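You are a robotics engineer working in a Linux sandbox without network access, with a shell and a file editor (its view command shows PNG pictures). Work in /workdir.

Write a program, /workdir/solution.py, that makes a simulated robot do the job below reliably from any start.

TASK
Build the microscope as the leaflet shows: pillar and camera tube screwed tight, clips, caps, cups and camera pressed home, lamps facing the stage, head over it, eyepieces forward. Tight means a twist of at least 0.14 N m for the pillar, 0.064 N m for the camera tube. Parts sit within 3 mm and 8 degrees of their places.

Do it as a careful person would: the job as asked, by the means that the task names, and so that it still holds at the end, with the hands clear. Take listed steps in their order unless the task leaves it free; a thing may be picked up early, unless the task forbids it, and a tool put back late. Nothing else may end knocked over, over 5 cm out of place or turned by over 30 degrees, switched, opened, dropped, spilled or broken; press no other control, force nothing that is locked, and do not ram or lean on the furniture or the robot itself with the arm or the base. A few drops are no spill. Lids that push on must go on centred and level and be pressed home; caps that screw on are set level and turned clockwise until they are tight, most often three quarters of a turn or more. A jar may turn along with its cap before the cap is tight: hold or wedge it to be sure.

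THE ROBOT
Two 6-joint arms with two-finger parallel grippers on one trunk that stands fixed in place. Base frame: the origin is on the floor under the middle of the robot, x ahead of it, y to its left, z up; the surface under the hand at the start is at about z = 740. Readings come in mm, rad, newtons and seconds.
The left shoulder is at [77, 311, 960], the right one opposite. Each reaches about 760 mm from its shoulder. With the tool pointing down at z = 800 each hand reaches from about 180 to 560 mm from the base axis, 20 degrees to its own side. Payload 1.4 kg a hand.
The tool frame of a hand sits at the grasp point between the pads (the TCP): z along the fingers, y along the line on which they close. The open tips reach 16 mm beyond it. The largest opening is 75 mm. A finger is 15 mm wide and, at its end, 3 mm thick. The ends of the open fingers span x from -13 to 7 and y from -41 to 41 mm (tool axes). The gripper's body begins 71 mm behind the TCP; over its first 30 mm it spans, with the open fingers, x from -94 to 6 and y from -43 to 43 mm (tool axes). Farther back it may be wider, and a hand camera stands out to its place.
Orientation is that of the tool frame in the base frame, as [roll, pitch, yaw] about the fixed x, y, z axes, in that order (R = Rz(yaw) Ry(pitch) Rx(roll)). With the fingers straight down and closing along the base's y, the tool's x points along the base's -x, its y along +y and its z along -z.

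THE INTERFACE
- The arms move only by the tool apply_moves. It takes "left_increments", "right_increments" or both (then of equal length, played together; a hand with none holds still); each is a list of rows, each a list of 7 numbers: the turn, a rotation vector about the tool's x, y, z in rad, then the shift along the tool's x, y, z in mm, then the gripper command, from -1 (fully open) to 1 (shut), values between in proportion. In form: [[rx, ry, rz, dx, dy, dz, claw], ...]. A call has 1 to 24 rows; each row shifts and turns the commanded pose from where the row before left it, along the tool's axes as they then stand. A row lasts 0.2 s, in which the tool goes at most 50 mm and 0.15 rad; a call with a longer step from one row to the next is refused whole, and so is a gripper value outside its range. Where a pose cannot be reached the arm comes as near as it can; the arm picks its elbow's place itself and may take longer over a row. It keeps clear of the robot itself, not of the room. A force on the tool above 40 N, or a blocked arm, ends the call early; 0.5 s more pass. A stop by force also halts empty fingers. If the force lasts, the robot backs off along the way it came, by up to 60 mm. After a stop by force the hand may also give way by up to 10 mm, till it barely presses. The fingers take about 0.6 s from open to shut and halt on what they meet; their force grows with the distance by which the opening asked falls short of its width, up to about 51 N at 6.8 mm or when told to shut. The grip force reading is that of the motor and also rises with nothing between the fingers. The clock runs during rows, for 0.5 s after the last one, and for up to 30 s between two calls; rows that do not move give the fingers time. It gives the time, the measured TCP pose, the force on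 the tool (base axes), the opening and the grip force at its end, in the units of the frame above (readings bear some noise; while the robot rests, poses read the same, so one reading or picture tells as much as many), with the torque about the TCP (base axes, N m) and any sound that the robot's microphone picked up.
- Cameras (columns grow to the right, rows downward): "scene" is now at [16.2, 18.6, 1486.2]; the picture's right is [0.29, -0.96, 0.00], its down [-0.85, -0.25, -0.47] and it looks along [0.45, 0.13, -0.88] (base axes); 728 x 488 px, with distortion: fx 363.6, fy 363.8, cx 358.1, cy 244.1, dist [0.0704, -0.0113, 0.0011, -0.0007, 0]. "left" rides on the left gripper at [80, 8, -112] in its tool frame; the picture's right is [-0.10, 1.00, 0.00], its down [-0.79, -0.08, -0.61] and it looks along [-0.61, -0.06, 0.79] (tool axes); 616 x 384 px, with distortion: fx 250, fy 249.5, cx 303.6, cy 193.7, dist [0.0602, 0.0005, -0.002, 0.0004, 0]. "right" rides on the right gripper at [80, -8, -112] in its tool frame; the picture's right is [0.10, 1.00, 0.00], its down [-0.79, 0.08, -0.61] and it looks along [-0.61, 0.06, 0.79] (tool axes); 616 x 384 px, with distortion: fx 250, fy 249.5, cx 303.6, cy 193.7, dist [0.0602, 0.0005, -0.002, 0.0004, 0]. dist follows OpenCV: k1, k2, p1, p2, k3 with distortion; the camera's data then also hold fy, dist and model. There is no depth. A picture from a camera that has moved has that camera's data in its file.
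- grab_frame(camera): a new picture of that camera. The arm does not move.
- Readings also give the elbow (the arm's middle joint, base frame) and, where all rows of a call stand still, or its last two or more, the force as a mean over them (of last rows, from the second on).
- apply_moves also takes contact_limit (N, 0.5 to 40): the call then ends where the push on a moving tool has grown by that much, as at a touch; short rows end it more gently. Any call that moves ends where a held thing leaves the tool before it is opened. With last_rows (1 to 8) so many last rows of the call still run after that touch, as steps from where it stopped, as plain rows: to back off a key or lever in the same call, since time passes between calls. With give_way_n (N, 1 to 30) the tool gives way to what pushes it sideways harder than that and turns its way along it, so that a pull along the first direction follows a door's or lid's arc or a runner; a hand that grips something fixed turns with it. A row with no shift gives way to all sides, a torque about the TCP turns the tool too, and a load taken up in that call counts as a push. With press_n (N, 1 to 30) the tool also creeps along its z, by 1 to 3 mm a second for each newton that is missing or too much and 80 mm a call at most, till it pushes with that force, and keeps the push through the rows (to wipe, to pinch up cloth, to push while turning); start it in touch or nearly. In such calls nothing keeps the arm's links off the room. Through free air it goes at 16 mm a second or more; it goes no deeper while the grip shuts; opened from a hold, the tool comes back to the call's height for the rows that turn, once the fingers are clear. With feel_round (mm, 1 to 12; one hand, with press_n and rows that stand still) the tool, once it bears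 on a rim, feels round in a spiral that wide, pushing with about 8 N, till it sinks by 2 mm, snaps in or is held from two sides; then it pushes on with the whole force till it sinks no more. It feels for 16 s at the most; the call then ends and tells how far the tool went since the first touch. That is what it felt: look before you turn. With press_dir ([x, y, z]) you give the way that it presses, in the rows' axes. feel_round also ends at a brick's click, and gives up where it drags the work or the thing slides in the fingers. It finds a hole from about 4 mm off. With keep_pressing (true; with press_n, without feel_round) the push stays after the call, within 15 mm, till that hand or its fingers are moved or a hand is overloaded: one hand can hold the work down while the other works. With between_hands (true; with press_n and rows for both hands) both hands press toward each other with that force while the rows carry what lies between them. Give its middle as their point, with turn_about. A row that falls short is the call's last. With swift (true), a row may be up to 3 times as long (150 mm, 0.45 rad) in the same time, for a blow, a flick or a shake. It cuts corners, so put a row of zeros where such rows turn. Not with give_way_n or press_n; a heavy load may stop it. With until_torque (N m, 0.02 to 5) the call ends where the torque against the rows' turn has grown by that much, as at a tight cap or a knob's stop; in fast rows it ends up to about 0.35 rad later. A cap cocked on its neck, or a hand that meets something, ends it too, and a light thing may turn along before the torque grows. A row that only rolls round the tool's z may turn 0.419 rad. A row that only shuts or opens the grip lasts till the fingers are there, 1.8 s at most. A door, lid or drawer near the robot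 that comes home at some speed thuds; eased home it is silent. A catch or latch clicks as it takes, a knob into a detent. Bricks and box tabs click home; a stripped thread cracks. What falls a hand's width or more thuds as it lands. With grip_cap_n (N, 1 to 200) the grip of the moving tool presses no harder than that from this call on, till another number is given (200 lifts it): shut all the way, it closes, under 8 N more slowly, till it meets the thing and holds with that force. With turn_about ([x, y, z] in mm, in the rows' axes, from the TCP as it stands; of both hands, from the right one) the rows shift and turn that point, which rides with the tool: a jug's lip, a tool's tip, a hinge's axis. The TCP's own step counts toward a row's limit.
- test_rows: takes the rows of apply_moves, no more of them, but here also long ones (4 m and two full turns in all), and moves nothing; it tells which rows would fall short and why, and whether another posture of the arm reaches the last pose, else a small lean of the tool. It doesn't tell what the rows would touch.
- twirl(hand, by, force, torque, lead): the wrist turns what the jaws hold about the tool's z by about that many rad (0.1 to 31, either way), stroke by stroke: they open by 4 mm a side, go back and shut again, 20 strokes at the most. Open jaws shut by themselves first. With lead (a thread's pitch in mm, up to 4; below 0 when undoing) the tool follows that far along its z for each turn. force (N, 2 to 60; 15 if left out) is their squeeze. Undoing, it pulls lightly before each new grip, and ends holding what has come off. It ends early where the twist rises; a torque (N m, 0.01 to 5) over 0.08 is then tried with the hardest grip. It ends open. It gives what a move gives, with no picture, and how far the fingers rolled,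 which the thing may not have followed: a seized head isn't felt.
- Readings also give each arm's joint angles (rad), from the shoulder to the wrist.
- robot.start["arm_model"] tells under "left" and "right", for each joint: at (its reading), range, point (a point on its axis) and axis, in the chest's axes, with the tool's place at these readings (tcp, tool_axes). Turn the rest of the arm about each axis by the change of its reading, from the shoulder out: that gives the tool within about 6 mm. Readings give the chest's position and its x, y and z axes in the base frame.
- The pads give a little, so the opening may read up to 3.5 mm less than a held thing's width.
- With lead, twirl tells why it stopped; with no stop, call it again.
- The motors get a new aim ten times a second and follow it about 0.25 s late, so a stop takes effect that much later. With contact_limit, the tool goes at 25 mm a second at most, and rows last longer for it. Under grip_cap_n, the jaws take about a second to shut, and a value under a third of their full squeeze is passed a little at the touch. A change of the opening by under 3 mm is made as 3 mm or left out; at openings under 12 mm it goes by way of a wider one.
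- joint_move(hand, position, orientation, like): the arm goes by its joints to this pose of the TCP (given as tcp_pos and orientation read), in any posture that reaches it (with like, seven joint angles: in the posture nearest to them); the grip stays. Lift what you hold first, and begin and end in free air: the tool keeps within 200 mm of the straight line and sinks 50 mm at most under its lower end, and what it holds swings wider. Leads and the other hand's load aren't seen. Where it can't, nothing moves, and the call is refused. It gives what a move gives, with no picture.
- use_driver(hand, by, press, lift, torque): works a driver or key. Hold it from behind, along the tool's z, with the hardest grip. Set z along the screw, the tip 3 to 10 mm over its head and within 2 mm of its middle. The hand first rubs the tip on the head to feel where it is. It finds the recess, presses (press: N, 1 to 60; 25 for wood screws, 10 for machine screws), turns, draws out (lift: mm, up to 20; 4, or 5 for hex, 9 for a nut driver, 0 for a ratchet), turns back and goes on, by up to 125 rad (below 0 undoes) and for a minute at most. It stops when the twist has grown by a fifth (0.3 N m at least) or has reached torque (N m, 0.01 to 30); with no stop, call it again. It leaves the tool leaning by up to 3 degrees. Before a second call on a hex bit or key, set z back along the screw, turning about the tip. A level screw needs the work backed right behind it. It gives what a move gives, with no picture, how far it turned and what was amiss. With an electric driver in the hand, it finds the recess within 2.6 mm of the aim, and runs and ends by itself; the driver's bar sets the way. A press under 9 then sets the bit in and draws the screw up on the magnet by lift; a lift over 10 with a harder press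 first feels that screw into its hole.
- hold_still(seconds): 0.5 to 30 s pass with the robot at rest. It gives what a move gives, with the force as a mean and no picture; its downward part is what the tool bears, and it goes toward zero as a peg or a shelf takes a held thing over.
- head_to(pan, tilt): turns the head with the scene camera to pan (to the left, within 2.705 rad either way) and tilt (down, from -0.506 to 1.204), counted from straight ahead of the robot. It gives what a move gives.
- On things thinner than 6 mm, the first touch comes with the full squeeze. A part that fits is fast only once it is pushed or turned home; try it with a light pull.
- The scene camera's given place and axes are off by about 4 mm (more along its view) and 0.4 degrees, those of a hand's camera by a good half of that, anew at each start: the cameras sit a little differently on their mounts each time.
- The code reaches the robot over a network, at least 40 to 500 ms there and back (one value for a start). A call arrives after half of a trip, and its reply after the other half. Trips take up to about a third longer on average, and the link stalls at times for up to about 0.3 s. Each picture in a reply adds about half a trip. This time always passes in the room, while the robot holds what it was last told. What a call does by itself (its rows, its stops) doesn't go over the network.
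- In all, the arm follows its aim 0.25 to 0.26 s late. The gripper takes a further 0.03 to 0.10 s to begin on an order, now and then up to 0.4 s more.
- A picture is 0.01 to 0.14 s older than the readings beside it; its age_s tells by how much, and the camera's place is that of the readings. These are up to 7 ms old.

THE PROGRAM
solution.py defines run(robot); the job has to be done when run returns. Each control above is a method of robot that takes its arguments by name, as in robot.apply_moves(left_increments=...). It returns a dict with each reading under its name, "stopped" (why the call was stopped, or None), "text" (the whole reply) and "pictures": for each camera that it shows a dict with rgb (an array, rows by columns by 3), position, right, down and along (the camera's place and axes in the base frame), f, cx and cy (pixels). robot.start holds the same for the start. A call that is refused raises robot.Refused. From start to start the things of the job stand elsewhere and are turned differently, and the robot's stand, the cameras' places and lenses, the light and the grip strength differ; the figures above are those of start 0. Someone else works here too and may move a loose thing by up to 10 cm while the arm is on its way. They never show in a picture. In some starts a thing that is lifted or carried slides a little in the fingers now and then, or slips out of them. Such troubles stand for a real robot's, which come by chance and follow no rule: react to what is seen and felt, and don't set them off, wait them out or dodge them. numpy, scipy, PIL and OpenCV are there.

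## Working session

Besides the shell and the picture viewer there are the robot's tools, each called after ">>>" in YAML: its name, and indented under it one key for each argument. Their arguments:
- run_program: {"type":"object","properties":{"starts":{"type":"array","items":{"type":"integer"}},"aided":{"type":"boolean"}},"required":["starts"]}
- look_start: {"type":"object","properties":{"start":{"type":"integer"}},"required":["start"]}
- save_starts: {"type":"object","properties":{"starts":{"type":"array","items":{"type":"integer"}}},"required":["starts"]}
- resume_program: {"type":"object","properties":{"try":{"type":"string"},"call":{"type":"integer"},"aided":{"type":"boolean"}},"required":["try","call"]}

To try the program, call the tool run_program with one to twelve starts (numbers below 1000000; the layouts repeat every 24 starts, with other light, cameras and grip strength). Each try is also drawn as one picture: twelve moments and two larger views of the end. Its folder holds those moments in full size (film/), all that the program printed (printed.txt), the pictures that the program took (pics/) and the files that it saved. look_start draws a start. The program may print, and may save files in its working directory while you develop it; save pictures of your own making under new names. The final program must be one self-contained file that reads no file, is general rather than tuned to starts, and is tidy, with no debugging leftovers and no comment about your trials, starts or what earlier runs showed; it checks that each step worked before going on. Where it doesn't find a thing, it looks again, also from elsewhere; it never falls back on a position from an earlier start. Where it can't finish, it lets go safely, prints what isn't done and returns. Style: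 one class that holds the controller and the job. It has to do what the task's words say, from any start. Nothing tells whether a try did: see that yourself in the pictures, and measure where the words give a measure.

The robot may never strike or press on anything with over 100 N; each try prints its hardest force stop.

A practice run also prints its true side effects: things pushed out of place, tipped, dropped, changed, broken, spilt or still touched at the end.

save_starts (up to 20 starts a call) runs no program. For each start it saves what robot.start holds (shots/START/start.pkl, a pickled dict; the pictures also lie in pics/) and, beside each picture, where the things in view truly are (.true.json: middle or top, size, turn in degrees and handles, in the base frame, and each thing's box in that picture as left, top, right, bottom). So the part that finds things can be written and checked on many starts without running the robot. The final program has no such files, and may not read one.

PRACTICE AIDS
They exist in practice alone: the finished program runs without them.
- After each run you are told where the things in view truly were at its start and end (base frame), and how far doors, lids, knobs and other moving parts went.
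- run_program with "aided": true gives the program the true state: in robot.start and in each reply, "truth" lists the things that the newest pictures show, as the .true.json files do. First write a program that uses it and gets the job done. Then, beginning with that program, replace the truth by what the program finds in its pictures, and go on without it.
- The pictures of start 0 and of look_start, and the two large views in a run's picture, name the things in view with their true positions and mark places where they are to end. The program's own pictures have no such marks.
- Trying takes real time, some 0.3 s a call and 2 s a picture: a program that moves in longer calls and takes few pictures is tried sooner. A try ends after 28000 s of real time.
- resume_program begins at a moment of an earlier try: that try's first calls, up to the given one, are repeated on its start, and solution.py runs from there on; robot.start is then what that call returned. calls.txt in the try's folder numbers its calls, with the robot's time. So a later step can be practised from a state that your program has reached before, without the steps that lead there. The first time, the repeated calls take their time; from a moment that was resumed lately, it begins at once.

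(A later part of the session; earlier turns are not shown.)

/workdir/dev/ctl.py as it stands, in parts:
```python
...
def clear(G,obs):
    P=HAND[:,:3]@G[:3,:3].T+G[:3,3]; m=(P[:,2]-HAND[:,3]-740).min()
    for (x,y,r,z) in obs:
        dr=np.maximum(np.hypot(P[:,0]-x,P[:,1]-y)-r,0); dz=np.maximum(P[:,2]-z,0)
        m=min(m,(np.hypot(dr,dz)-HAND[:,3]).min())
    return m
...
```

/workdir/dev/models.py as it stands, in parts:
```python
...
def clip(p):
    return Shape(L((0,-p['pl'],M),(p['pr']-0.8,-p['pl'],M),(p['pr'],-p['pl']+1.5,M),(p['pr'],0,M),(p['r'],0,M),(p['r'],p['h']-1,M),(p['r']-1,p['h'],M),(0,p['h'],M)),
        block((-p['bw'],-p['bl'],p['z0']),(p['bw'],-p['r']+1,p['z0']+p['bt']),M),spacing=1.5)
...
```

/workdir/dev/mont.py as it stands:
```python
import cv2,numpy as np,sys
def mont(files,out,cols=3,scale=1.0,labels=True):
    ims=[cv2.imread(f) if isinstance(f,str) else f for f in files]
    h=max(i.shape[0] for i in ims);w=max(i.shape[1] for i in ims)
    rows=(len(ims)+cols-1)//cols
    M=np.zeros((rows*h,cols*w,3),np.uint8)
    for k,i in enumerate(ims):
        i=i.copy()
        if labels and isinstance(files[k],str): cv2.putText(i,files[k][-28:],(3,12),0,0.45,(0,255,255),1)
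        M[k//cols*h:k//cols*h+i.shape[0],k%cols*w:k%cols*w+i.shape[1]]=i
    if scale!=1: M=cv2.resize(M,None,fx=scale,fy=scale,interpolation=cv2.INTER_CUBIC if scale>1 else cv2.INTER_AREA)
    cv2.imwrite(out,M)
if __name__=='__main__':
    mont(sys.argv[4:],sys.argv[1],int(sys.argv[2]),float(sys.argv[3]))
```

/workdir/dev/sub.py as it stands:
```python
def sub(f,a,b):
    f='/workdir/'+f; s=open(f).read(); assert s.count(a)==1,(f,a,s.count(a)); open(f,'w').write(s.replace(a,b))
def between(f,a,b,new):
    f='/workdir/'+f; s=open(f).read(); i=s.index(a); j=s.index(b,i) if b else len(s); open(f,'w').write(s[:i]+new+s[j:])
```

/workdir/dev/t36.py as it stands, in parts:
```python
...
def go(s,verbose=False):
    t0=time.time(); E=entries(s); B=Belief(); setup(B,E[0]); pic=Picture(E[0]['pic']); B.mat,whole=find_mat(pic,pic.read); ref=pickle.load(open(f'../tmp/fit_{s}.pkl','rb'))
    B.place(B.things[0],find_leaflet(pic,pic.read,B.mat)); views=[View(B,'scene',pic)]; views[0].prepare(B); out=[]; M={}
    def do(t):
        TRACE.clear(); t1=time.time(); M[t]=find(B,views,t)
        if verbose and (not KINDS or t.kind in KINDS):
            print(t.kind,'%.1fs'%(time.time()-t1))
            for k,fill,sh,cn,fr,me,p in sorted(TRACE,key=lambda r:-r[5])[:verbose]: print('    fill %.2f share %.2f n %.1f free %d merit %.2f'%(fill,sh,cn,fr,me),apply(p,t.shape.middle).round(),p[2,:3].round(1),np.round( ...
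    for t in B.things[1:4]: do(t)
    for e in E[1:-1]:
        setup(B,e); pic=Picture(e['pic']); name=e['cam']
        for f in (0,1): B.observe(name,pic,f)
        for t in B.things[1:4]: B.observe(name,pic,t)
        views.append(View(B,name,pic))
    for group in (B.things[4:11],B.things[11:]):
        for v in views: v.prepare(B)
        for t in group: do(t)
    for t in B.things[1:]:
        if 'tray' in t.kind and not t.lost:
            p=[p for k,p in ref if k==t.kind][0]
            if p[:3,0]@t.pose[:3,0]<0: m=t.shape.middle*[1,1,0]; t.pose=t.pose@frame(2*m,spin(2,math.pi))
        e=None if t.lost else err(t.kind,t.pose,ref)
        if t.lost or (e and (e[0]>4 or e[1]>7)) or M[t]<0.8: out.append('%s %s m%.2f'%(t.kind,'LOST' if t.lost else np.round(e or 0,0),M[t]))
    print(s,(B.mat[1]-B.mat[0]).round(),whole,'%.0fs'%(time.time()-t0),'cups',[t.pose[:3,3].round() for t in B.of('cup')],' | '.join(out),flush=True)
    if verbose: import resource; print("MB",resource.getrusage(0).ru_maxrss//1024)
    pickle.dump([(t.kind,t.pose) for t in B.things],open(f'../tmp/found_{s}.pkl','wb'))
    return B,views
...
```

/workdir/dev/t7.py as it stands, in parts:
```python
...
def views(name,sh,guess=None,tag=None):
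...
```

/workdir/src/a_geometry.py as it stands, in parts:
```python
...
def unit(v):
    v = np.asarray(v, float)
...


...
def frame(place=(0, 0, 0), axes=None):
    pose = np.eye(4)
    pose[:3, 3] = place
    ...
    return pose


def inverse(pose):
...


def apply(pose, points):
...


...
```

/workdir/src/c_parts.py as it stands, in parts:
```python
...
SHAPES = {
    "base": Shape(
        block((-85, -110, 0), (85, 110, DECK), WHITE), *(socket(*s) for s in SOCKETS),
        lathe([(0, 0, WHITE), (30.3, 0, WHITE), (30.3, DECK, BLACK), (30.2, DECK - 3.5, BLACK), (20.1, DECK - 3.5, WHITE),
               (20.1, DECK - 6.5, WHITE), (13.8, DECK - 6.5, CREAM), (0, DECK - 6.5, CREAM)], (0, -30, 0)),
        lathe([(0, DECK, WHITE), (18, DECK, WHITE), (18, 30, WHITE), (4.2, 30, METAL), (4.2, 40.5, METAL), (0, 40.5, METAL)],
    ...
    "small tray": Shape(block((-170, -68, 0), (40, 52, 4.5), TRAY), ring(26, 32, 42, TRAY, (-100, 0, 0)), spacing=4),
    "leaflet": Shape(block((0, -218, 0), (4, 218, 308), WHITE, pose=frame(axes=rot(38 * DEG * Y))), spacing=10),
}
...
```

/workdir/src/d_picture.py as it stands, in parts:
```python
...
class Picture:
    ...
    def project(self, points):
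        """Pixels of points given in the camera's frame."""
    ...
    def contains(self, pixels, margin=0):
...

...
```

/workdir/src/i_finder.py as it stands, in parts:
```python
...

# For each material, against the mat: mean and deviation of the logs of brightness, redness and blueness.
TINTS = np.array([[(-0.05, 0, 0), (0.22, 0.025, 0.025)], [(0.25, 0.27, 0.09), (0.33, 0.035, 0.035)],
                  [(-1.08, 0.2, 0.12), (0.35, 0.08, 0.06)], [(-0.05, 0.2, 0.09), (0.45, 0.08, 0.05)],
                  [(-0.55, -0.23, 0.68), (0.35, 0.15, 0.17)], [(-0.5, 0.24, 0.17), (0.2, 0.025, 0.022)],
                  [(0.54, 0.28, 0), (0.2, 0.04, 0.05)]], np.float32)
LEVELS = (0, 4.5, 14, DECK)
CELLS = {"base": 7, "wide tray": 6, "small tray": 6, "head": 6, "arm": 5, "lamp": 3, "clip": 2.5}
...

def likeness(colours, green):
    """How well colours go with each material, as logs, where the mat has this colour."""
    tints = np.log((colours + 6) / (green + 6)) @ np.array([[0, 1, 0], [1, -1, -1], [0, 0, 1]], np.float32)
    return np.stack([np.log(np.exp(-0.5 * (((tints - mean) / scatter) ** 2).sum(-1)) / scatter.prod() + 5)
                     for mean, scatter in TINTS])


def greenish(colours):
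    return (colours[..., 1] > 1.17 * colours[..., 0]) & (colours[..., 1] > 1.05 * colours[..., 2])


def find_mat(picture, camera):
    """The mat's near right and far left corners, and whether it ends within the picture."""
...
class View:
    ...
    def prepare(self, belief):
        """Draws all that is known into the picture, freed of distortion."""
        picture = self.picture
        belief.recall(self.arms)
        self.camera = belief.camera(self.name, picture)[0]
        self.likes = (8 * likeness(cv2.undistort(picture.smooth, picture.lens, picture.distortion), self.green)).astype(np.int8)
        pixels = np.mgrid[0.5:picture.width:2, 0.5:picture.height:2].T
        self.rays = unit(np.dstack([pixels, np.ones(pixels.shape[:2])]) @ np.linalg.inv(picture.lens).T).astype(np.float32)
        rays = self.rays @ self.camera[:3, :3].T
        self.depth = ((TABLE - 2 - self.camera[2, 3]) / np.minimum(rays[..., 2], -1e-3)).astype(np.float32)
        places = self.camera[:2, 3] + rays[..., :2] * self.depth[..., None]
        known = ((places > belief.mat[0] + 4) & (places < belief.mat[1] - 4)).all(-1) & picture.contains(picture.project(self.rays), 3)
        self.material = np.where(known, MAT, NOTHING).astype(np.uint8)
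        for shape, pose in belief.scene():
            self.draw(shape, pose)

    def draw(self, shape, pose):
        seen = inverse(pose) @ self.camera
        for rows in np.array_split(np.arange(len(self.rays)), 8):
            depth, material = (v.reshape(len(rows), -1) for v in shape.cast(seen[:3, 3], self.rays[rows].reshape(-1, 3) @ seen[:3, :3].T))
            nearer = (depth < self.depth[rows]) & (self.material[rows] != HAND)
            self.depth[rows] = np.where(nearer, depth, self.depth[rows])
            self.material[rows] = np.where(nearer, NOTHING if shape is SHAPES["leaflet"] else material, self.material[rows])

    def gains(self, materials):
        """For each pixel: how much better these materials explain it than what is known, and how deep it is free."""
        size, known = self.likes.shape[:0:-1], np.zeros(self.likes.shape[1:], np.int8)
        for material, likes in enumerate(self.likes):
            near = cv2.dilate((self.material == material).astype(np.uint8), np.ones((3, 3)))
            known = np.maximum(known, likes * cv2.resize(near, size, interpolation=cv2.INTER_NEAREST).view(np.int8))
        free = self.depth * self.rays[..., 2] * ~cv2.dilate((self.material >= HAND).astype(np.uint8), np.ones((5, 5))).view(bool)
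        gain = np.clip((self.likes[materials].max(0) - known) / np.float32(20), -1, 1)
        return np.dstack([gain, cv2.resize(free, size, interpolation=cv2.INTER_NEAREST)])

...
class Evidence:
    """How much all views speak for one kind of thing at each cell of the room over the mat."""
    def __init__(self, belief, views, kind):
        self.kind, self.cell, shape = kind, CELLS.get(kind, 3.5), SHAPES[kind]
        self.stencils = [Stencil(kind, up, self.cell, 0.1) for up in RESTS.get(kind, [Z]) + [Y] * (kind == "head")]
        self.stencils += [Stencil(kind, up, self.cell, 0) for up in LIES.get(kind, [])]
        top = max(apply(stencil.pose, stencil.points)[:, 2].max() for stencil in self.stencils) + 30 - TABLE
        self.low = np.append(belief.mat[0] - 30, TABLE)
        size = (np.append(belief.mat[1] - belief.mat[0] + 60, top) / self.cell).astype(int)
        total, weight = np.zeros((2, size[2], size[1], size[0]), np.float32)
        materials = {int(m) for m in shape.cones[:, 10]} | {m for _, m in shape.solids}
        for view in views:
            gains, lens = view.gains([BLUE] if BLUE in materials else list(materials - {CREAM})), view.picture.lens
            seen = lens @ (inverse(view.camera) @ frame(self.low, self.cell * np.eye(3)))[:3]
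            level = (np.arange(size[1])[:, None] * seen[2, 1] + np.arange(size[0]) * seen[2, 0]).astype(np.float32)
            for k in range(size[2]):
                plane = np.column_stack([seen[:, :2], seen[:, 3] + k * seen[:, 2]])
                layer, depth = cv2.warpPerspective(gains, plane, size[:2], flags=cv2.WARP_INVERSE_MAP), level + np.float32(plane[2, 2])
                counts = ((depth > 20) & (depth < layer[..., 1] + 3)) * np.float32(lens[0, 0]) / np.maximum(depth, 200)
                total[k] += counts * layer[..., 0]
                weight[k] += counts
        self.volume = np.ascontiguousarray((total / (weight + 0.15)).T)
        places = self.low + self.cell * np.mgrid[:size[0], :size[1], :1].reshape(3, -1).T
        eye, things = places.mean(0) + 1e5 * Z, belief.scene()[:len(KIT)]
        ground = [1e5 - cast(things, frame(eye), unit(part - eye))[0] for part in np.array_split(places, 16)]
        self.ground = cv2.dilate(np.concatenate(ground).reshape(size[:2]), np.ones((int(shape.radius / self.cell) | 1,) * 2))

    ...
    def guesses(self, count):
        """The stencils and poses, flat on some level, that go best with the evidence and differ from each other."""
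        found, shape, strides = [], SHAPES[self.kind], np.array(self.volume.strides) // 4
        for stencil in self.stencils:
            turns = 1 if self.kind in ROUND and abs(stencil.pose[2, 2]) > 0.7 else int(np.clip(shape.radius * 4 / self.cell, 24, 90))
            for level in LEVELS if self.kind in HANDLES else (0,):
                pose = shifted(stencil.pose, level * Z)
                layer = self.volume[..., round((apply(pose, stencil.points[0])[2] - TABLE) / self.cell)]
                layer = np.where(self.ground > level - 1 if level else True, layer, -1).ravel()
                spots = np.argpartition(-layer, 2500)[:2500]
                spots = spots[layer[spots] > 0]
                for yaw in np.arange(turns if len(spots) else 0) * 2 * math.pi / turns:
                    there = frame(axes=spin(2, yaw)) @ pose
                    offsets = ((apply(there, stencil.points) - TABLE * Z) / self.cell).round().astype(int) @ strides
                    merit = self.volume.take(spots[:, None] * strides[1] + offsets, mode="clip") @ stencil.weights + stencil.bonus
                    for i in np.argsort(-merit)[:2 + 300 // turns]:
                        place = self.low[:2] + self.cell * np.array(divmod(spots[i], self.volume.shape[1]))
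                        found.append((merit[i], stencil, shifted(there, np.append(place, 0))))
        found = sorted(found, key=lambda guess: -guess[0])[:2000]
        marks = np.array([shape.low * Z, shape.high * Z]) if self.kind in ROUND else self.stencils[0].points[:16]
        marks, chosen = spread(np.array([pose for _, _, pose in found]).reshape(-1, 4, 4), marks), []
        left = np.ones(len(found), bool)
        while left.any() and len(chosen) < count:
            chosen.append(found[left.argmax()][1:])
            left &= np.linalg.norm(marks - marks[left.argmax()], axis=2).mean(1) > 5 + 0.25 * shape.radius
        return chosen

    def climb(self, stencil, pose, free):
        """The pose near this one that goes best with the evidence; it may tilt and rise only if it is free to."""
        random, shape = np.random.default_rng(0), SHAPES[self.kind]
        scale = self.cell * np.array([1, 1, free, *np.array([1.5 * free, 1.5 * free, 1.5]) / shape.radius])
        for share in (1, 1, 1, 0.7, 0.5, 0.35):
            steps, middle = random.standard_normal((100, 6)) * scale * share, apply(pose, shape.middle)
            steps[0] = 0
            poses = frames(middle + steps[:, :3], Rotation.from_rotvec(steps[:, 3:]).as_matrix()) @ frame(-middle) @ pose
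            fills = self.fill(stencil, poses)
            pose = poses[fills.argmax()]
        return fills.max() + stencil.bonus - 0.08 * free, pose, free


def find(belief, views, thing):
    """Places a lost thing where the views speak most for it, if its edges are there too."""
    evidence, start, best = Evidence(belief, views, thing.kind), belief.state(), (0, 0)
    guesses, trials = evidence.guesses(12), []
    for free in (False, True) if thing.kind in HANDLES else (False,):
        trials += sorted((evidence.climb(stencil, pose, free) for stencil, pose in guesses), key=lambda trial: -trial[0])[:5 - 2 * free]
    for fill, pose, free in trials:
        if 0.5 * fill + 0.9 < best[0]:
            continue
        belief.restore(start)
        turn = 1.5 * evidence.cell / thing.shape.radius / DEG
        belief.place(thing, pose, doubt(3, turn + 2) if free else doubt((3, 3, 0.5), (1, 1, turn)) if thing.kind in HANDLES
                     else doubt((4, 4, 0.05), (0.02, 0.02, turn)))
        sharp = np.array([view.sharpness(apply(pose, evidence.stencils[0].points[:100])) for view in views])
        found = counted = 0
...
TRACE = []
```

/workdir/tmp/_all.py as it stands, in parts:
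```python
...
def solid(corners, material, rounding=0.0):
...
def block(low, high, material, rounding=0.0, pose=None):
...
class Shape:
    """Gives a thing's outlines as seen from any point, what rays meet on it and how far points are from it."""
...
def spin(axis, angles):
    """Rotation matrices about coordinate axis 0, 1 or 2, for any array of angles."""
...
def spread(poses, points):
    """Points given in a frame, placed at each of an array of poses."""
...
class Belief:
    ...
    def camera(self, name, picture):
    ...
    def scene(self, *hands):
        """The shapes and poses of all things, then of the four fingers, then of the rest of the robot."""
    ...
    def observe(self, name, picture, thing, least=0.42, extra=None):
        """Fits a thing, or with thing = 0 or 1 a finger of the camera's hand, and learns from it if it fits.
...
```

```bash
cd /workdir/dev; export OMP_NUM_THREADS=1; python - <<'EOF'
from sub import *
sub('src/c_parts.py','''Shape(block((0, -218, 0), (4, 218, 308), WHITE, pose=frame(axes=rot(38 * DEG * Y))), spacing=10)''',
'''Shape(solid([(x, y, z) for x, z in ((0, 0), (190, 243), (196, 240), (196, 0)) for y in (-218, 218)], NOTHING), spacing=10)''')
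sub('src/i_finder.py','NOTHING if shape is SHAPES["leaflet"] else material','material')
between('src/i_finder.py','        found = sorted(found, key=lambda guess: -guess[0])[:2000]','    def climb(','''        return self.distinct(found, count)

    def distinct(self, guesses, count):
        """The best of these guesses (merit, stencil, pose) that differ from each other."""
        guesses, shape, chosen = sorted(guesses, key=lambda guess: -guess[0])[:2000], SHAPES[self.kind], []
        marks = np.array([shape.low * Z, shape.high * Z]) if self.kind in ROUND else self.stencils[0].points[:16]
        marks, left = spread(np.array([pose for _, _, pose in guesses]).reshape(-1, 4, 4), marks), np.ones(len(guesses), bool)
        while left.any() and len(chosen) < count:
            chosen.append(guesses[left.argmax()])
            left &= np.linalg.norm(marks - marks[left.argmax()], axis=2).mean(1) > 3 + 0.2 * shape.radius
        return chosen

''')
sub('src/i_finder.py','found, shape, strides = [], SHAPES[self.kind], np.array(self.volume.strides) // 4','found, shape, strides = [], SHAPES[self.kind], np.array(self.volume.strides) // 4')
sub('src/i_finder.py','return fills.max() + stencil.bonus - 0.08 * free, pose, free','return fills.max() + stencil.bonus - 0.1 * free, stencil, pose')
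sub('src/i_finder.py','''        trials += sorted((evidence.climb(stencil, pose, free) for stencil, pose in guesses), key=lambda trial: -trial[0])[:5 - 2 * free]
    for fill, pose, free in trials:''','''        climbed = [evidence.climb(stencil, pose, free) for _, stencil, pose in guesses]
        trials += [(fill, pose, free) for fill, _, pose in evidence.distinct(climbed, 4)]
    for fill, pose, free in trials:''')
sub('src/i_finder.py','evidence.guesses(12)','evidence.guesses(16)')
sub('dev/t36.py',"(e[0]>4 or e[1]>7)) or M[t]<0.8","(e[0]>9 or e[1]>7)) or M[t]<0.95")
sub('dev/t36.py',",'cups',[t.pose[:3,3].round() for t in B.of('cup')]","")
EOF
(python t36.py 0 1 2 3 4 5 6 7 8 9 10 11 > ../tmp/a.txt 2>&1 &  python t36.py 12 13 14 15 16 17 18 19 20 21 22 23 > ../tmp/b.txt 2>&1; wait); cat ../tmp/a.txt ../tmp/b.txt
```

```text
0 [694. 969.] True 21s 
1 [697. 975.] True 21s clip [ 8. 11.] m1.27
2 [703. 979.] True 22s plate [11.  0.] m1.03
3 [677. 977.] True 24s base [11.  1.] m1.31 | wide tray [14.  1.] m1.17 | small tray [9. 1.] m1.22 | head [10.  1.] m1.21 | arm [15.  1.] m1.30 | pillar [12.  0.] m1.01 | sleeve [13.  0.] m1.31 | plate [15.  1.] m0.93 | filter [16.  0.] m1.40 | lamp [16.  2.] m1.39 | lamp LOST m0.64 | eyepiece [13.  1.] m1.36 | eyepiece [10.  1.] m1.34 | tube [9. 1.] m1.30 | clip [12.  3.] m1.16 | clip [16.  2.] m1.16
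4 [708. 982.] True 22s base [10.  0.] m1.12 | wide tray [11.  0.] m1.28 | small tray [10.  1.] m1.20 | head [11.  0.] m1.31 | arm [11.  0.] m1.30 | pillar [12.  0.] m1.15 | sleeve [11.  0.] m1.31 | camera [11.  0.] m1.36 | plate [11.  1.] m1.07 | filter [11.  0.] m1.55 | lamp [11.  0.] m1.31 | lamp [11.  4.] m1.28 | eyepiece [10.  1.] m1.37 | eyepiece [10.  1.] m1.34 | tube [10.  1.] m1.41 | cap [11.  0.] m1.48 | clip [11.  2.] m1.11 | clip [11.  2.] m1.09
5 [711. 979.] True 23s base [  6. 180.] m0.91 | lamp [491. 179.] m0.79 | cap [509.  88.] m1.01
6 [711. 983.] True 23s base [  4. 180.] m0.84 | plate [9. 2.] m0.93 | lamp [18. 49.] m1.19 | lamp LOST m0.74 | clip [541.  42.] m0.96
7 [703. 978.] True 23s sleeve LOST m0.50 | plate [7. 2.] m0.94 | lamp [  6. 122.] m1.15 | eyepiece LOST m0.82 | clip [ 6. 12.] m1.01
8 [706. 978.] True 24s arm LOST m0.84 | lamp LOST m0.68 | eyepiece [286.  95.] m1.06 | tube LOST m0.85 | clip LOST m0.80 | clip LOST m0.80
9 [691. 963.] True 23s 
10 [703. 974.] True 22s base [14.  0.] m1.24 | wide tray [14.  0.] m1.28 | small tray [15.  0.] m1.24 | head [15.  0.] m1.40 | arm [15.  0.] m1.35 | pillar [16.  1.] m1.13 | sleeve [14.  0.] m1.31 | camera [15.  1.] m1.29 | plate [13.  0.] m1.09 | filter [14.  0.] m1.46 | lamp [14.  2.] m1.48 | lamp [14.  2.] m1.33 | eyepiece [14.  1.] m1.33 | eyepiece [15.  4.] m1.32 | tube [14.  1.] m1.34 | cap [14.  0.] m1.51 | clip [ 16. 178.] m1.28 | clip [14.  1.] m1.24
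11 [703. 970.] True 23s base [11.  0.] m1.26 | wide tray [12.  0.] m1.26 | small tray [10.  0.] m1.23 | head [10.  2.] m1.22 | arm [12.  0.] m1.37 | pillar [10.  0.] m1.23 | sleeve [12.  0.] m1.29 | camera [11.  0.] m1.30 | plate [13.  2.] m1.00 | filter [13.  0.] m1.54 | lamp [11.  3.] m1.35 | lamp [12.  1.] m1.31 | eyepiece [11.  0.] m1.36 | eyepiece [10.  0.] m1.28 | tube [11.  0.] m1.39 | cap [11.  0.] m1.49 | clip [ 12. 151.] m1.23 | clip [13.  0.] m1.09
12 [703. 977.] True 21s pillar [19. 14.] m0.94 | clip [142.  86.] m0.72
13 [698. 969.] True 20s 
14 [711. 978.] True 22s wide tray [10.  1.] m1.25 | arm [10.  1.] m1.35 | sleeve [12.  0.] m1.29 | plate [11.  1.] m1.00 | filter [12.  0.] m1.51 | lamp [9. 2.] m1.31 | lamp [14. 40.] m1.27 | tube [164. 130.] m0.96 | cap [766.  90.] m0.84
15 [701. 977.] True 23s head LOST m0.70 | tube [136.  43.] m0.95 | clip [  5. 179.] m1.25
16 [714. 977.] True 24s head [ 6. 92.] m1.23 | lamp [ 45. 170.] m0.79 | lamp [ 55. 178.] m0.79 | cap [321.  67.] m0.75 | clip [451.  84.] m0.92 | clip [617.  72.] m0.87
17 [718. 991.] True 24s base [12.  0.] m1.20 | wide tray [14.  0.] m1.23 | small tray [11.  1.] m1.04 | head [11.  1.] m1.30 | arm [14.  1.] m1.32 | pillar [11.  0.] m1.16 | sleeve [16.  1.] m1.35 | camera [11.  0.] m1.41 | plate [15.  1.] m0.98 | filter [15.  0.] m1.46 | lamp [16.  2.] m1.20 | lamp LOST m0.69 | eyepiece [10.  0.] m1.33 | eyepiece [10.  0.] m1.31 | tube [11.  0.] m1.37 | cap [11.  0.] m1.41 | clip [13.  2.] m1.28 | clip [16.  4.] m1.08
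18 [712. 983.] True 23s base [  7. 180.] m0.90 | head LOST m0.85 | arm LOST m0.74 | pillar [8. 0.] m0.93 | eyepiece [598.  94.] m1.06 | eyepiece LOST m0.79 | tube LOST m0.79 | clip [147. 130.] m0.84
19 [702. 971.] True 23s camera [872.  16.] m0.88 | filter [881.  29.] m0.91 | cap [ 3. 65.] m1.36
20 [698. 971.] True 24s clip [266.  17.] m0.79
21 [702. 980.] True 24s sleeve [11.  0.] m1.21 | plate [8. 0.] m0.83 | lamp [ 13. 135.] m1.24 | lamp [590. 177.] m0.83 | eyepiece [211.  93.] m0.96 | tube [350. 103.] m0.86 | cap [631.  90.] m0.81
22 [701. 969.] True 23s base [11.  0.] m1.21 | wide tray [10.  0.] m1.26 | small tray [12.  0.] m1.21 | head [10. 71.] m1.00 | arm [11.  0.] m1.26 | pillar [12.  0.] m1.23 | sleeve [11.  0.] m1.32 | camera [11.  1.] m1.27 | plate [10.  1.] m1.13 | filter [10.  0.] m1.44 | lamp [10.  2.] m1.37 | lamp [11.  2.] m1.16 | eyepiece [10.  1.] m1.39 | eyepiece [11.  1.] m1.39 | tube [11.  0.] m1.31 | cap [12.  0.] m1.44 | clip [10.  2.] m1.18
23 [698. 968.] True 23s sleeve [11.  1.] m1.21 | camera [869.  45.] m0.84 | filter [877.  72.] m0.74 | clip [318. 154.] m0.78
```

```bash
cd /workdir/dev; export OMP_NUM_THREADS=1; python - <<'EOF'
from sub import *
sub('dev/t36.py',"    for t in B.things[1:4]: do(t)\n","    for t in B.things[1:4]: do(t)\n    S=[]\n")
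sub('dev/t36.py',"        for t in B.things[1:4]: B.observe(name,pic,t)\n","        S.append('/'.join('-' if x is None else '%d'%(x*10) for x in [B.observe(name,pic,t) for t in B.things[1:4]]))\n")
sub('dev/t36.py',"    for group in (","    if verbose: print(*S)\n    p=[p for k,p in ref if k=='base'][0]; G=B.things[1].pose@frame(axes=spin(2,math.pi*(p[:3,0]@B.things[1].pose[:3,0]<0)))@inverse(p); ref[:]=[(k,G@p) for k,p in ref]\n    for group in (")
sub('dev/t36.py',"(e[0]>9 or e[1]>7)","(e[0]>5 or e[1]>7)")
EOF
(python t36.py 5vvvv:base 18vvvv:base 19vvv:camera 7vv:sleeve:eyepiece > ../tmp/a.txt 2>&1 &  python t36.py 8vv:arm:tube 15vv:head 16vv:head 21vv:tube:cap  > ../tmp/b.txt 2>&1; wait); cat ../tmp/a.txt ../tmp/b.txt
```

```text
base 0.3s
    fill 0.98 share 0.42 n 0.3 free 0 merit 0.91 [604. 156. 760.] [0. 0. 1.] [ 11.5 178.9]
    fill 0.96 share 0.35 n 0.3 free 0 merit 0.83 [571. 164. 760.] [-0.  0.  1.] [22.4 89.8]
    fill 0.90 share 0.18 n 0.3 free 0 merit 0.63 [ 636. -107.  760.] [0. 0. 1.] [268.2  70.3]
    fill 0.91 share 0.12 n 0.3 free 0 merit 0.58 [415. 405. 760.] [0. 0. 1.] [304.1  80.2]
3/-/7 4/7/5 3/7/- 7/6/- -/6/- -/6/- 4/5/- 4/-/7 3/-/0 4/-/6 4/-/5 8/-/7 -/-/7 -/-/7 4/8/7 4/6/-
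5 [711. 979.] True 24s base [  2. 180.] m0.91 | lamp [490. 179.] m0.79 | cap [509.  88.] m1.01
MB 234
base 0.3s
    fill 0.96 share 0.42 n 0.3 free 0 merit 0.90 [551. 131. 760.] [0. 0. 1.] [ 12.1 179.7]
    fill 0.92 share 0.21 n 0.3 free 0 merit 0.67 [516. 129. 760.] [0. 0. 1.] [24.  95.4]
    fill 0.94 share 0.19 n 0.3 free 0 merit 0.66 [ 523. -112.  760.] [0. 0. 1.] [246.1  92.3]
    fill 0.97 share 0.16 n 0.3 free 0 merit 0.64 [ 508. -117.  760.] [0. 0. 1.] [251.9  94.4]
3/0/7 2/-/5 3/-/1 2/7/- 3/6/- -/5/- 4/7/- 3/-/5 3/-/6 4/-/7 4/-/5 3/-/6 3/-/5 6/-/2 3/-/4 3/6/-
18 [712. 983.] True 24s base [  3. 180.] m0.90 | wide tray [10.  1.] m1.20 | head LOST m0.85 | arm LOST m0.74 | pillar [2. 0.] m0.93 | sleeve [11.  1.] m1.19 | plate [10.  2.] m1.07 | filter [15.  3.] m1.17 | lamp [9. 2.] m1.38 | eyepiece [595.  94.] m1.06 | eyepiece LOST m0.79 | tube LOST m0.79 | clip [8. 2.] m1.24 | clip [138. 130.] m0.84
MB 245
8/7/7 8/7/8 8/8/- -/7/- -/7/- -/7/- 8/7/- 8/6/5 8/6/5 8/8/- 8/7/6 -/-/7 -/-/7 7/-/6 8/-/6 8/-/7
camera 0.8s
    fill 1.05 share 0.35 n 1.5 free 1 merit 0.88 [400. 557. 764.] [-0.3 -0.   1. ] [874.9  16.2]
    fill 1.03 share 0.35 n 1.5 free 1 merit 0.86 [393. 548. 772.] [ 0.9  0.3 -0.3] [866.5 106.9]
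    fill 1.07 share 0.30 n 1.5 free 1 merit 0.84 [399. 555. 765.] [-0.1  0.4  0.9] [873.7  24.7]
19 [702. 971.] True 23s camera [876.  16.] m0.88 | filter [877.  29.] m0.91 | cap [ 3. 65.] m1.36
MB 261
8/-/5 8/-/7 8/6/5 7/6/- -/5/- -/5/- 7/6/4 8/-/6 8/6/4 8/7/- 8/7/7 7/-/3 7/6/5 7/7/6 8/-/5 8/7/6
sleeve 0.9s
    fill 0.53 share 0.24 n 2.1 free 0 merit 0.50 [ 549. -209.  760.] [ 1.  -0.2  0. ] [718.5  88.2]
    fill 0.55 share 0.22 n 1.5 free 1 merit 0.50 [ 544. -214.  777.] [ 0.8 -0.5 -0.3] [722.  109.9]
eyepiece 1.0s
    fill 1.14 share 0.77 n 4.5 free 0 merit 1.34 [541. 115. 763.] [0. 0. 1.] [0.9 0.4]
    fill 1.06 share 0.77 n 4.5 free 1 merit 1.30 [540. 115. 763.] [0. 0. 1.] [0.8 0.7]
eyepiece 0.8s
    fill 1.09 share 0.28 n 1.5 free 0 merit 0.82 [ 404. -188.  754.] [ 1.  -0.1  0. ] [297.4  90.1]
    fill 1.02 share 0.31 n 4.2 free 1 merit 0.82 [ 407. -187.  746.] [ 0.6 -0.5  0.6] [299.3  51.9]
7 [703. 978.] True 24s sleeve LOST m0.50 | plate [1. 2.] m0.94 | lamp [  1. 122.] m1.15 | eyepiece LOST m0.82 | clip [ 2. 12.] m1.01
MB 261
8/5/6 8/-/7 8/6/7 7/5/- -/5/- 7/6/- -/5/- 8/7/- 8/-/7 8/5/6 8/-/7 -/-/6 -/-/6 -/-/7 8/-/6 8/6/-
arm 1.5s
    fill 1.15 share 0.26 n 1.9 free 0 merit 0.84 [647. 469. 773.] [ 1.  -0.   0.1] [ 79.6 166. ]
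    fill 1.14 share 0.24 n 1.8 free 1 merit 0.81 [657. 484. 765.] [ 0. -0.  1.] [ 64.7 178.7]
tube 0.9s
    fill 1.20 share 0.25 n 1.9 free 0 merit 0.85 [652. 483. 755.] [ 1.  -0.1 -0. ] [479.8   9.8]
    fill 1.27 share 0.19 n 1.9 free 0 merit 0.82 [654. 475. 755.] [ 1.  -0.1  0. ] [475.  171.1]
8 [706. 978.] True 23s arm LOST m0.84 | lamp LOST m0.68 | eyepiece [284.  95.] m1.06 | tube LOST m0.85 | clip LOST m0.80 | clip LOST m0.80
MB 230
8/-/6 8/7/7 8/-/6 -/6/- -/7/- -/6/- 7/7/8 8/-/6 8/-/6 7/-/7 8/-/7 7/-/7 7/-/6 6/-/7 8/-/6 8/7/-
head 1.6s
    fill 0.98 share 0.21 n 2.2 free 1 merit 0.70 [496. 521. 788.] [-0.2 -1.   0.2] [850.1 143.7]
    fill 0.92 share 0.21 n 2.2 free 1 merit 0.67 [496. 526. 774.] [-0.2  0.7  0.7] [855.1 165.3]
15 [701. 977.] True 22s head LOST m0.70 | tube [131.  43.] m0.95 | clip [  5. 179.] m1.25
MB 257
8/7/6 8/-/6 7/5/7 7/6/7 6/5/- 7/7/- 8/7/- 8/7/7 8/8/6 8/-/6 8/-/7 7/-/6 -/-/7 7/-/4 8/-/7 8/5/-
head 1.7s
    fill 1.00 share 0.73 n 3.2 free 0 merit 1.23 [ 750. -194.  781.] [-0.9 -0.3 -0. ] [ 3.1 91.4]
    fill 1.07 share 0.31 n 3.3 free 0 merit 0.85 [ 756. -191.  775.] [0.1 0.8 0.5] [ 10.2 127. ]
16 [714. 977.] True 24s head [ 3. 92.] m1.23 | lamp [ 43. 170.] m0.79 | lamp [ 55. 178.] m0.79 | cap [322.  67.] m0.75 | clip [449.  84.] m0.92 | clip [613.  72.] m0.87
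MB 271
8/-/5 8/6/- 8/7/- -/6/- -/7/- 0/5/- 7/5/- 8/-/7 8/6/6 8/7/- 8/8/5 7/6/2 5/6/6 7/-/7 8/-/7 8/-/7
tube 1.2s
    fill 0.80 share 0.46 n 3.8 free 1 merit 0.86 [ 601. -100.  745.] [ 0.8 -0.5  0.4] [352.  103.1]
    fill 0.81 share 0.42 n 3.7 free 1 merit 0.82 [ 602. -105.  749.] [ 0.9  0.2 -0.4] [351.1 154.2]
cap 0.5s
    fill 0.82 share 0.40 n 0.7 free 0 merit 0.81 [517. 208. 753.] [ 1.   0.1 -0. ] [637.5  90.1]
    fill 0.79 share 0.38 n 0.7 free 0 merit 0.78 [518. 210. 753.] [1.  0.1 0. ] [639.4  89.8]
21 [702. 980.] True 23s plate [1. 0.] m0.83 | lamp [  7. 135.] m1.24 | lamp [584. 177.] m0.83 | eyepiece [204.  93.] m0.96 | tube [352. 103.] m0.86 | cap [637.  90.] m0.81
MB 271
```

```bash
cd /workdir/dev; export OMP_NUM_THREADS=1; python - <<'EOF'
from sub import *
sub('src/i_finder.py','''view.gains([BLUE] if BLUE in materials else list(materials - {CREAM}))''','''view.gains(materials)''')
sub('src/i_finder.py','''        materials = {int(m) for m in shape.cones[:, 10]} | {m for _, m in shape.solids}
''','''        materials = MAINLY.get(kind, [BLACK])
''')
sub('src/i_finder.py','''LEVELS = (''','''MAINLY = {"base": [WHITE], "wide tray": [TRAY], "small tray": [TRAY], "head": [WHITE, BLACK], "arm": [WHITE], "pillar": [METAL],
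          "camera": [BLUE], "filter": [BLUE], "lamp": [BLACK, METAL], "eyepiece": [BLACK, METAL], "tube": [BLACK, METAL],
          "clip": [METAL]}
LEVELS = (''')
sub('dev/t36.py',"        TRACE.clear(); t1","""        if t.kind in KINDS:
            ev=Evidence(B,views,t.kind); k=int(8/ev.cell); im=np.clip(ev.volume[...,k]*127+128,0,255).astype(np.uint8)[::-1,::-1]; z=ev.cell/1.8
            im=cv2.cvtColor(cv2.resize(im,None,fx=z,fy=z),cv2.COLOR_GRAY2BGR)
            for kk,p in ref:
                if kk==t.kind: u=(apply(p,t.shape.middle)-ev.low)/1.8; cv2.circle(im,(int(im.shape[1]-u[1]),int(im.shape[0]-u[0])),int(t.shape.radius/1.8+5),(0,0,255))
            cv2.putText(im,'%d %s'%(s,t.kind),(3,14),0,0.5,(0,255,255)); cv2.imwrite(f'../tmp/ev_{s}_{t.kind}.png',im)
        TRACE.clear(); t1""")
EOF
(python t36.py 19:camera 7:sleeve:eyepiece 21:tube > ../tmp/a.txt 2>&1 &  python t36.py 8:arm 15:head 16:lamp  > ../tmp/b.txt 2>&1; wait); cat ../tmp/a.txt ../tmp/b.txt; python mont.py ../tmp/m.png 3 1 ../tmp/ev_19_camera.png ../tmp/ev_7_sleeve.png ../tmp/ev_21_tube.png ../tmp/ev_8_arm.png ../tmp/ev_15_head.png ../tmp/ev_16_lamp.png
```

```text
19 [702. 971.] True 26s camera [876.  14.] m0.90 | filter [872.  29.] m0.86 | cap [ 4. 87.] m1.35
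7 [703. 978.] True 48s sleeve LOST m0.54 | plate [1. 2.] m0.90 | lamp [  1. 122.] m1.15 | eyepiece LOST m0.83 | clip [317. 174.] m0.75
21 [702. 980.] True 53s plate [9. 2.] m0.81 | lamp [  7. 135.] m1.24 | lamp [584.  48.] m0.81 | eyepiece [204.  92.] m1.00 | tube [341.  44.] m0.88 | cap [ 8. 90.] m1.35
8 [706. 978.] True 29s arm LOST m0.84 | lamp LOST m0.69 | eyepiece [283.  94.] m1.04 | tube LOST m0.85 | clip [154.  34.] m0.87 | clip [175. 156.] m0.88
15 [701. 977.] True 39s head LOST m0.69 | tube [132.  49.] m0.95 | cap [ 4. 68.] m1.46 | clip [  3. 177.] m1.27
16 [714. 977.] True 57s head [ 2. 92.] m1.23 | lamp [ 55. 178.] m0.79 | lamp [9. 2.] m1.02 | cap [322.  64.] m0.80 | clip [449.  84.] m0.89 | clip [621. 103.] m0.82
```

View /workdir/tmp/m.png

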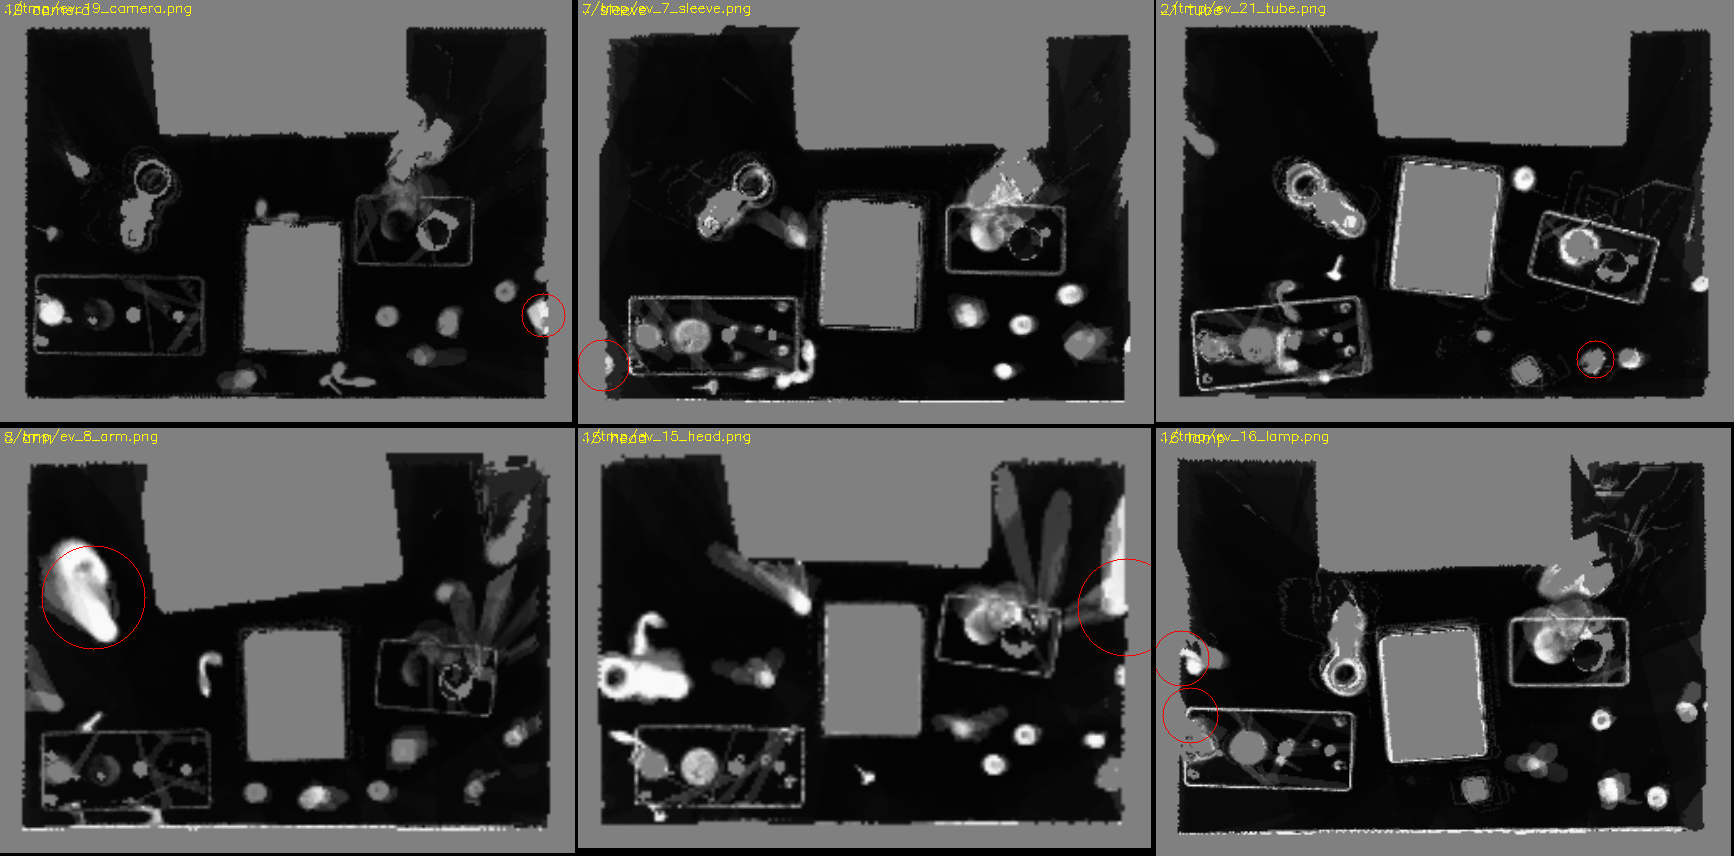

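```bash
cd /workdir/dev; export OMP_NUM_THREADS=1; python - <<'EOF'
from sub import *
between('src/i_finder.py','def likeness(','def greenish','''def tints(colours, green):
    return np.log((colours + 6) / (np.float32(green) + 6)) @ np.array([[0, 1, 0], [1, -1, -1], [0, 0, 1]], np.float32)


def likeness(tint, mean, scatter):
    """How well tints go with a material, in eighths of a log."""
    return (8 * np.log(np.exp(-0.5 * (((tint - mean) / scatter) ** 2).sum(-1)) / np.prod(scatter) + 5)).astype(np.int8)


''')
between('src/i_finder.py','        self.likes = (8 *','    def draw(','''        tint = tints(cv2.undistort(picture.smooth, picture.lens, picture.distortion), self.green)
        self.likes = np.stack([likeness(tint, *material) for material in TINTS])
        pixels = np.mgrid[0.5:picture.width:2, 0.5:picture.height:2].T
        self.rays = unit(np.dstack([pixels, np.ones(pixels.shape[:2])]) @ np.linalg.inv(picture.lens).T).astype(np.float32)
        rays = self.rays @ self.camera[:3, :3].T
        self.depth = ((TABLE - 2 - self.camera[2, 3]) / np.minimum(rays[..., 2], -1e-3)).astype(np.float32)
        places = self.camera[:2, 3] + rays[..., :2] * self.depth[..., None]
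        near, far = places - belief.mat[0], (places - belief.mat[1]).max(-1)
        known = (near[..., 0] > 6) & (near[..., 1] > -120) & (far < 250) & picture.contains(picture.project(self.rays), 3)
        self.material = np.where(known, MAT, NOTHING).astype(np.uint8)
        for shape, pose in belief.scene():
            self.draw(shape, pose)
        for beyond in (far, -near[..., 1]):
            samples = tint[::2, ::2][(beyond > 12) & (beyond < 80) & (self.material == MAT)]
            zone = cv2.resize((beyond > -10).astype(np.uint8), tint.shape[1::-1], interpolation=cv2.INTER_NEAREST).view(bool)
            likes = likeness(tint[zone], np.median(samples, 0), [0.3, 0.045, 0.05]) if len(samples) > 30 else 50
            self.likes[MAT][zone] = np.maximum(self.likes[MAT][zone], likes)

''')
sub('src/i_finder.py','''        gain = np.clip((self.likes[materials].max(0) - known) / np.float32(20), -1, 1)
''','''        seam = cv2.resize(cv2.morphologyEx(self.material, cv2.MORPH_GRADIENT, np.ones((3, 3))), size, interpolation=cv2.INTER_NEAREST)
        gain = np.clip((self.likes[materials].max(0) - known) / np.float32(20), -1, np.where(seam, np.float32(0.2), np.float32(1)))
''')
sub('src/i_finder.py','''        climbed = [evidence.climb(stencil, pose, free) for _, stencil, pose in guesses]
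''','''        climbed = [evidence.climb(stencil, pose, free) for _, stencil, pose in guesses if not free or evidence.uneven(pose)]
''')
sub('src/i_finder.py','''    def climb(self''','''    def uneven(self, pose):
        """Whether anything lies near enough to a thing at this pose to prop it up."""
        cell = np.clip((pose[:2, 3] - self.low[:2]) / self.cell, 0, np.array(self.ground.shape) - 1).astype(int)
        return self.ground[tuple(cell)] > 2

    def climb(self''')
sub('src/i_finder.py','np.ones((int(shape.radius / self.cell) | 1,) * 2))','np.ones((int(1.5 * shape.radius / self.cell) | 1,) * 2))')
sub('src/i_finder.py','(pose[:2, 3] - self.low[:2])','(apply(pose, SHAPES[self.kind].middle) - self.low)[:2]')
sub('dev/t36.py',"    for group in (B.things[4:11],B.things[11:]):\n","    for group in (B.things[4:11],B.things[11:]):\n        B.mat=find_mat(views[0].picture,B.camera('scene',views[0].picture)[0])[0]\n")
sub('dev/t36.py',"        if t.kind in KINDS:","        if t.kind in KINDS and not verbose:")
EOF
(python t36.py 0 1 2 3 4 5 6 7 8vvv:arm 9 10 11 > ../tmp/a.txt 2>&1 &  python t36.py 12 13 14 15 16 17 18 19vvv:cap 20 21 22 23 > ../tmp/b.txt 2>&1; wait); cat ../tmp/a.txt ../tmp/b.txt
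```

```text
0 [699. 976.] True 39s clip [5. 2.] m1.12
1 [697. 976.] True 46s sleeve [5. 1.] m1.32
2 [699. 975.] True 35s lamp LOST m0.74
3 [676. 978.] True 39s pillar [8. 0.] m0.98 | plate [2. 1.] m0.94
4 [703. 977.] True 47s plate [597.  93.] m1.05
5 [705. 977.] True 46s lamp [492. 179.] m0.80 | cap [507.  88.] m0.98
6 [707. 979.] True 42s lamp [17. 50.] m1.16 | clip [543.  58.] m0.86
7 [703. 978.] True 65s pillar [9. 0.] m0.99 | plate [1. 2.] m0.91 | lamp [  1. 123.] m1.11
8/5/6 8/-/7 8/6/7 7/5/- -/5/- 7/6/- -/5/- 8/7/- 8/-/7 8/5/6 8/-/7 -/-/6 -/-/6 -/-/7 8/-/6 8/6/-
arm 2.5s
    fill 1.15 share 0.28 n 1.9 free 0 merit 0.85 [642. 466. 773.] [ 1. -0.  0.] [ 83.9 161.4]
    fill 1.18 share 0.18 n 1.8 free 0 merit 0.77 [653. 481. 763.] [0. 0. 1.] [ 67.9 176.2]
    fill 1.04 share 0.23 n 1.9 free 0 merit 0.75 [646. 464. 773.] [-1. -0.  0.] [ 82.4 161.5]
8 [706. 980.] True 47s arm LOST m0.85 | pillar [8. 1.] m1.13 | plate [8. 1.] m1.15 | lamp LOST m0.68 | eyepiece [284.  94.] m1.06 | tube LOST m0.84 | clip LOST m0.75 | clip LOST m0.75
MB 275
9 [700. 979.] True 49s 
10 [702. 975.] True 46s clip [  3. 178.] m1.29
11 [704. 977.] True 78s clip [  1. 151.] m1.17
12 [705. 979.] True 38s pillar [14. 14.] m0.90
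13 [707. 979.] True 57s 
14 [705. 975.] True 42s plate [7. 1.] m0.96 | lamp [ 6. 40.] m1.24
15 [704. 978.] True 40s clip [  3. 176.] m1.21
16 [709. 978.] True 46s head [ 17. 114.] m0.92 | lamp [915. 177.] m0.85 | eyepiece [146.  92.] m1.03 | tube [86. 93.] m0.98 | cap [58. 90.] m0.97 | clip [668. 160.] m0.96
17 [709. 979.] True 58s plate [2. 2.] m0.85 | filter [10.  2.] m1.41 | lamp [366. 163.] m0.70
18 [705. 978.] True 50s plate [589.  20.] m1.13 | eyepiece [600.  93.] m1.11 | tube [640.   4.] m0.98
8/7/7 8/7/8 8/8/- -/7/- -/7/- -/7/- 8/7/- 8/6/6 8/6/5 8/8/- 8/7/6 -/-/7 -/-/7 7/-/6 8/-/6 8/-/7
cap 1.0s
    fill 1.18 share 0.84 n 2.3 free 0 merit 1.44 [ 473. -322.  748.] [-0.  0.  1.] [0.6 0.1]
    fill 1.15 share 0.74 n 2.3 free 0 merit 1.31 [ 470. -318.  752.] [1.  0.1 0. ] [ 5.7 89.5]
    fill 1.09 share 0.70 n 2.3 free 0 merit 1.25 [ 471. -319.  752.] [ 1.   0.1 -0. ] [ 4.6 92.8]
19 [705. 978.] True 52s 
MB 276
20 [706. 979.] True 46s plate [8. 0.] m1.02
21 [701. 976.] True 56s plate [603.   2.] m0.86 | lamp [  5. 134.] m1.28 | lamp [582. 177.] m0.83
22 [706. 978.] True 41s 
23 [704. 979.] True 44s pillar [7. 0.] m1.10
```

```bash
cd /workdir/dev; export OMP_NUM_THREADS=1; ps aux --sort=-%cpu | head -4 | cut -c1-150; python -m cProfile -s tottime t36.py 2:lamp 2>&1 | head -22 | cut -c1-150; (python t36.py 5:lamp 8:arm > ../tmp/a.txt 2>&1 &  python t36.py 17:lamp 16:head 21:lamp  > ../tmp/b.txt 2>&1; wait);  python mont.py ../tmp/m.png 3 1 ../tmp/ev_2_lamp.png ../tmp/ev_5_lamp.png ../tmp/ev_17_lamp.png ../tmp/ev_8_arm.png ../tmp/ev_16_head.png ../tmp/ev_21_lamp.png
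```

```text
USER       PID %CPU %MEM    VSZ   RSS TTY      STAT START   TIME COMMAND
root         1  0.3  0.3  66328 13976 ?        S<Ll 16:50   1:04 /process_api --firecracker-init --addr 0.0.0.0:2024 --max-ws-buffer-size 32768 --bloc
root       403  0.2  0.0      0     0 ?        I    16:50   0:51 [kdamond.0]
2 [699. 975.] True 38s lamp LOST m0.74
         6713309 function calls (6687745 primitive calls) in 39.666 seconds

   Ordered by: internal time

   ncalls  tottime  percall  cumtime  percall filename:lineno(function)
    61646    5.247    0.000    9.148    0.000 _all.py:215(cast)
   138645    4.575    0.000    4.575    0.000 {method 'reduce' of 'numpy.ufunc' objects}
     6146    3.485    0.001    3.485    0.001 {warpPerspective}
     2322    1.818    0.001    1.818    0.001 {built-in method scipy.ndimage._nd_image.geometric_transform}
       22    1.682    0.076    8.370    0.380 _all.py:1496(__init__)
     6655    1.489    0.000    1.489    0.000 {method 'take' of 'numpy.ndarray' objects}
       20    1.477    0.074    4.356    0.218 _all.py:1527(guesses)
     1465    1.403    0.001    5.637    0.004 _all.py:1446(draw)
     1456    1.242    0.001    1.562    0.001 _all.py:499(score)
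      287    0.997    0.003    2.277    0.008 _all.py:1382(likeness)
     1603    0.714    0.000    5.818    0.004 _all.py:420(cast)
     9653    0.605    0.000    0.838    0.000 _all.py:394(project)
     2383    0.479    0.000    0.499    0.000 _all.py:591(spread)
     3006    0.381    0.000    0.381    0.000 {resize}
     2322    0.375    0.000    2.773    0.001 _all.py:1521(fill)
      288    0.373    0.001    0.373    0.001 {GaussianBlur}
```

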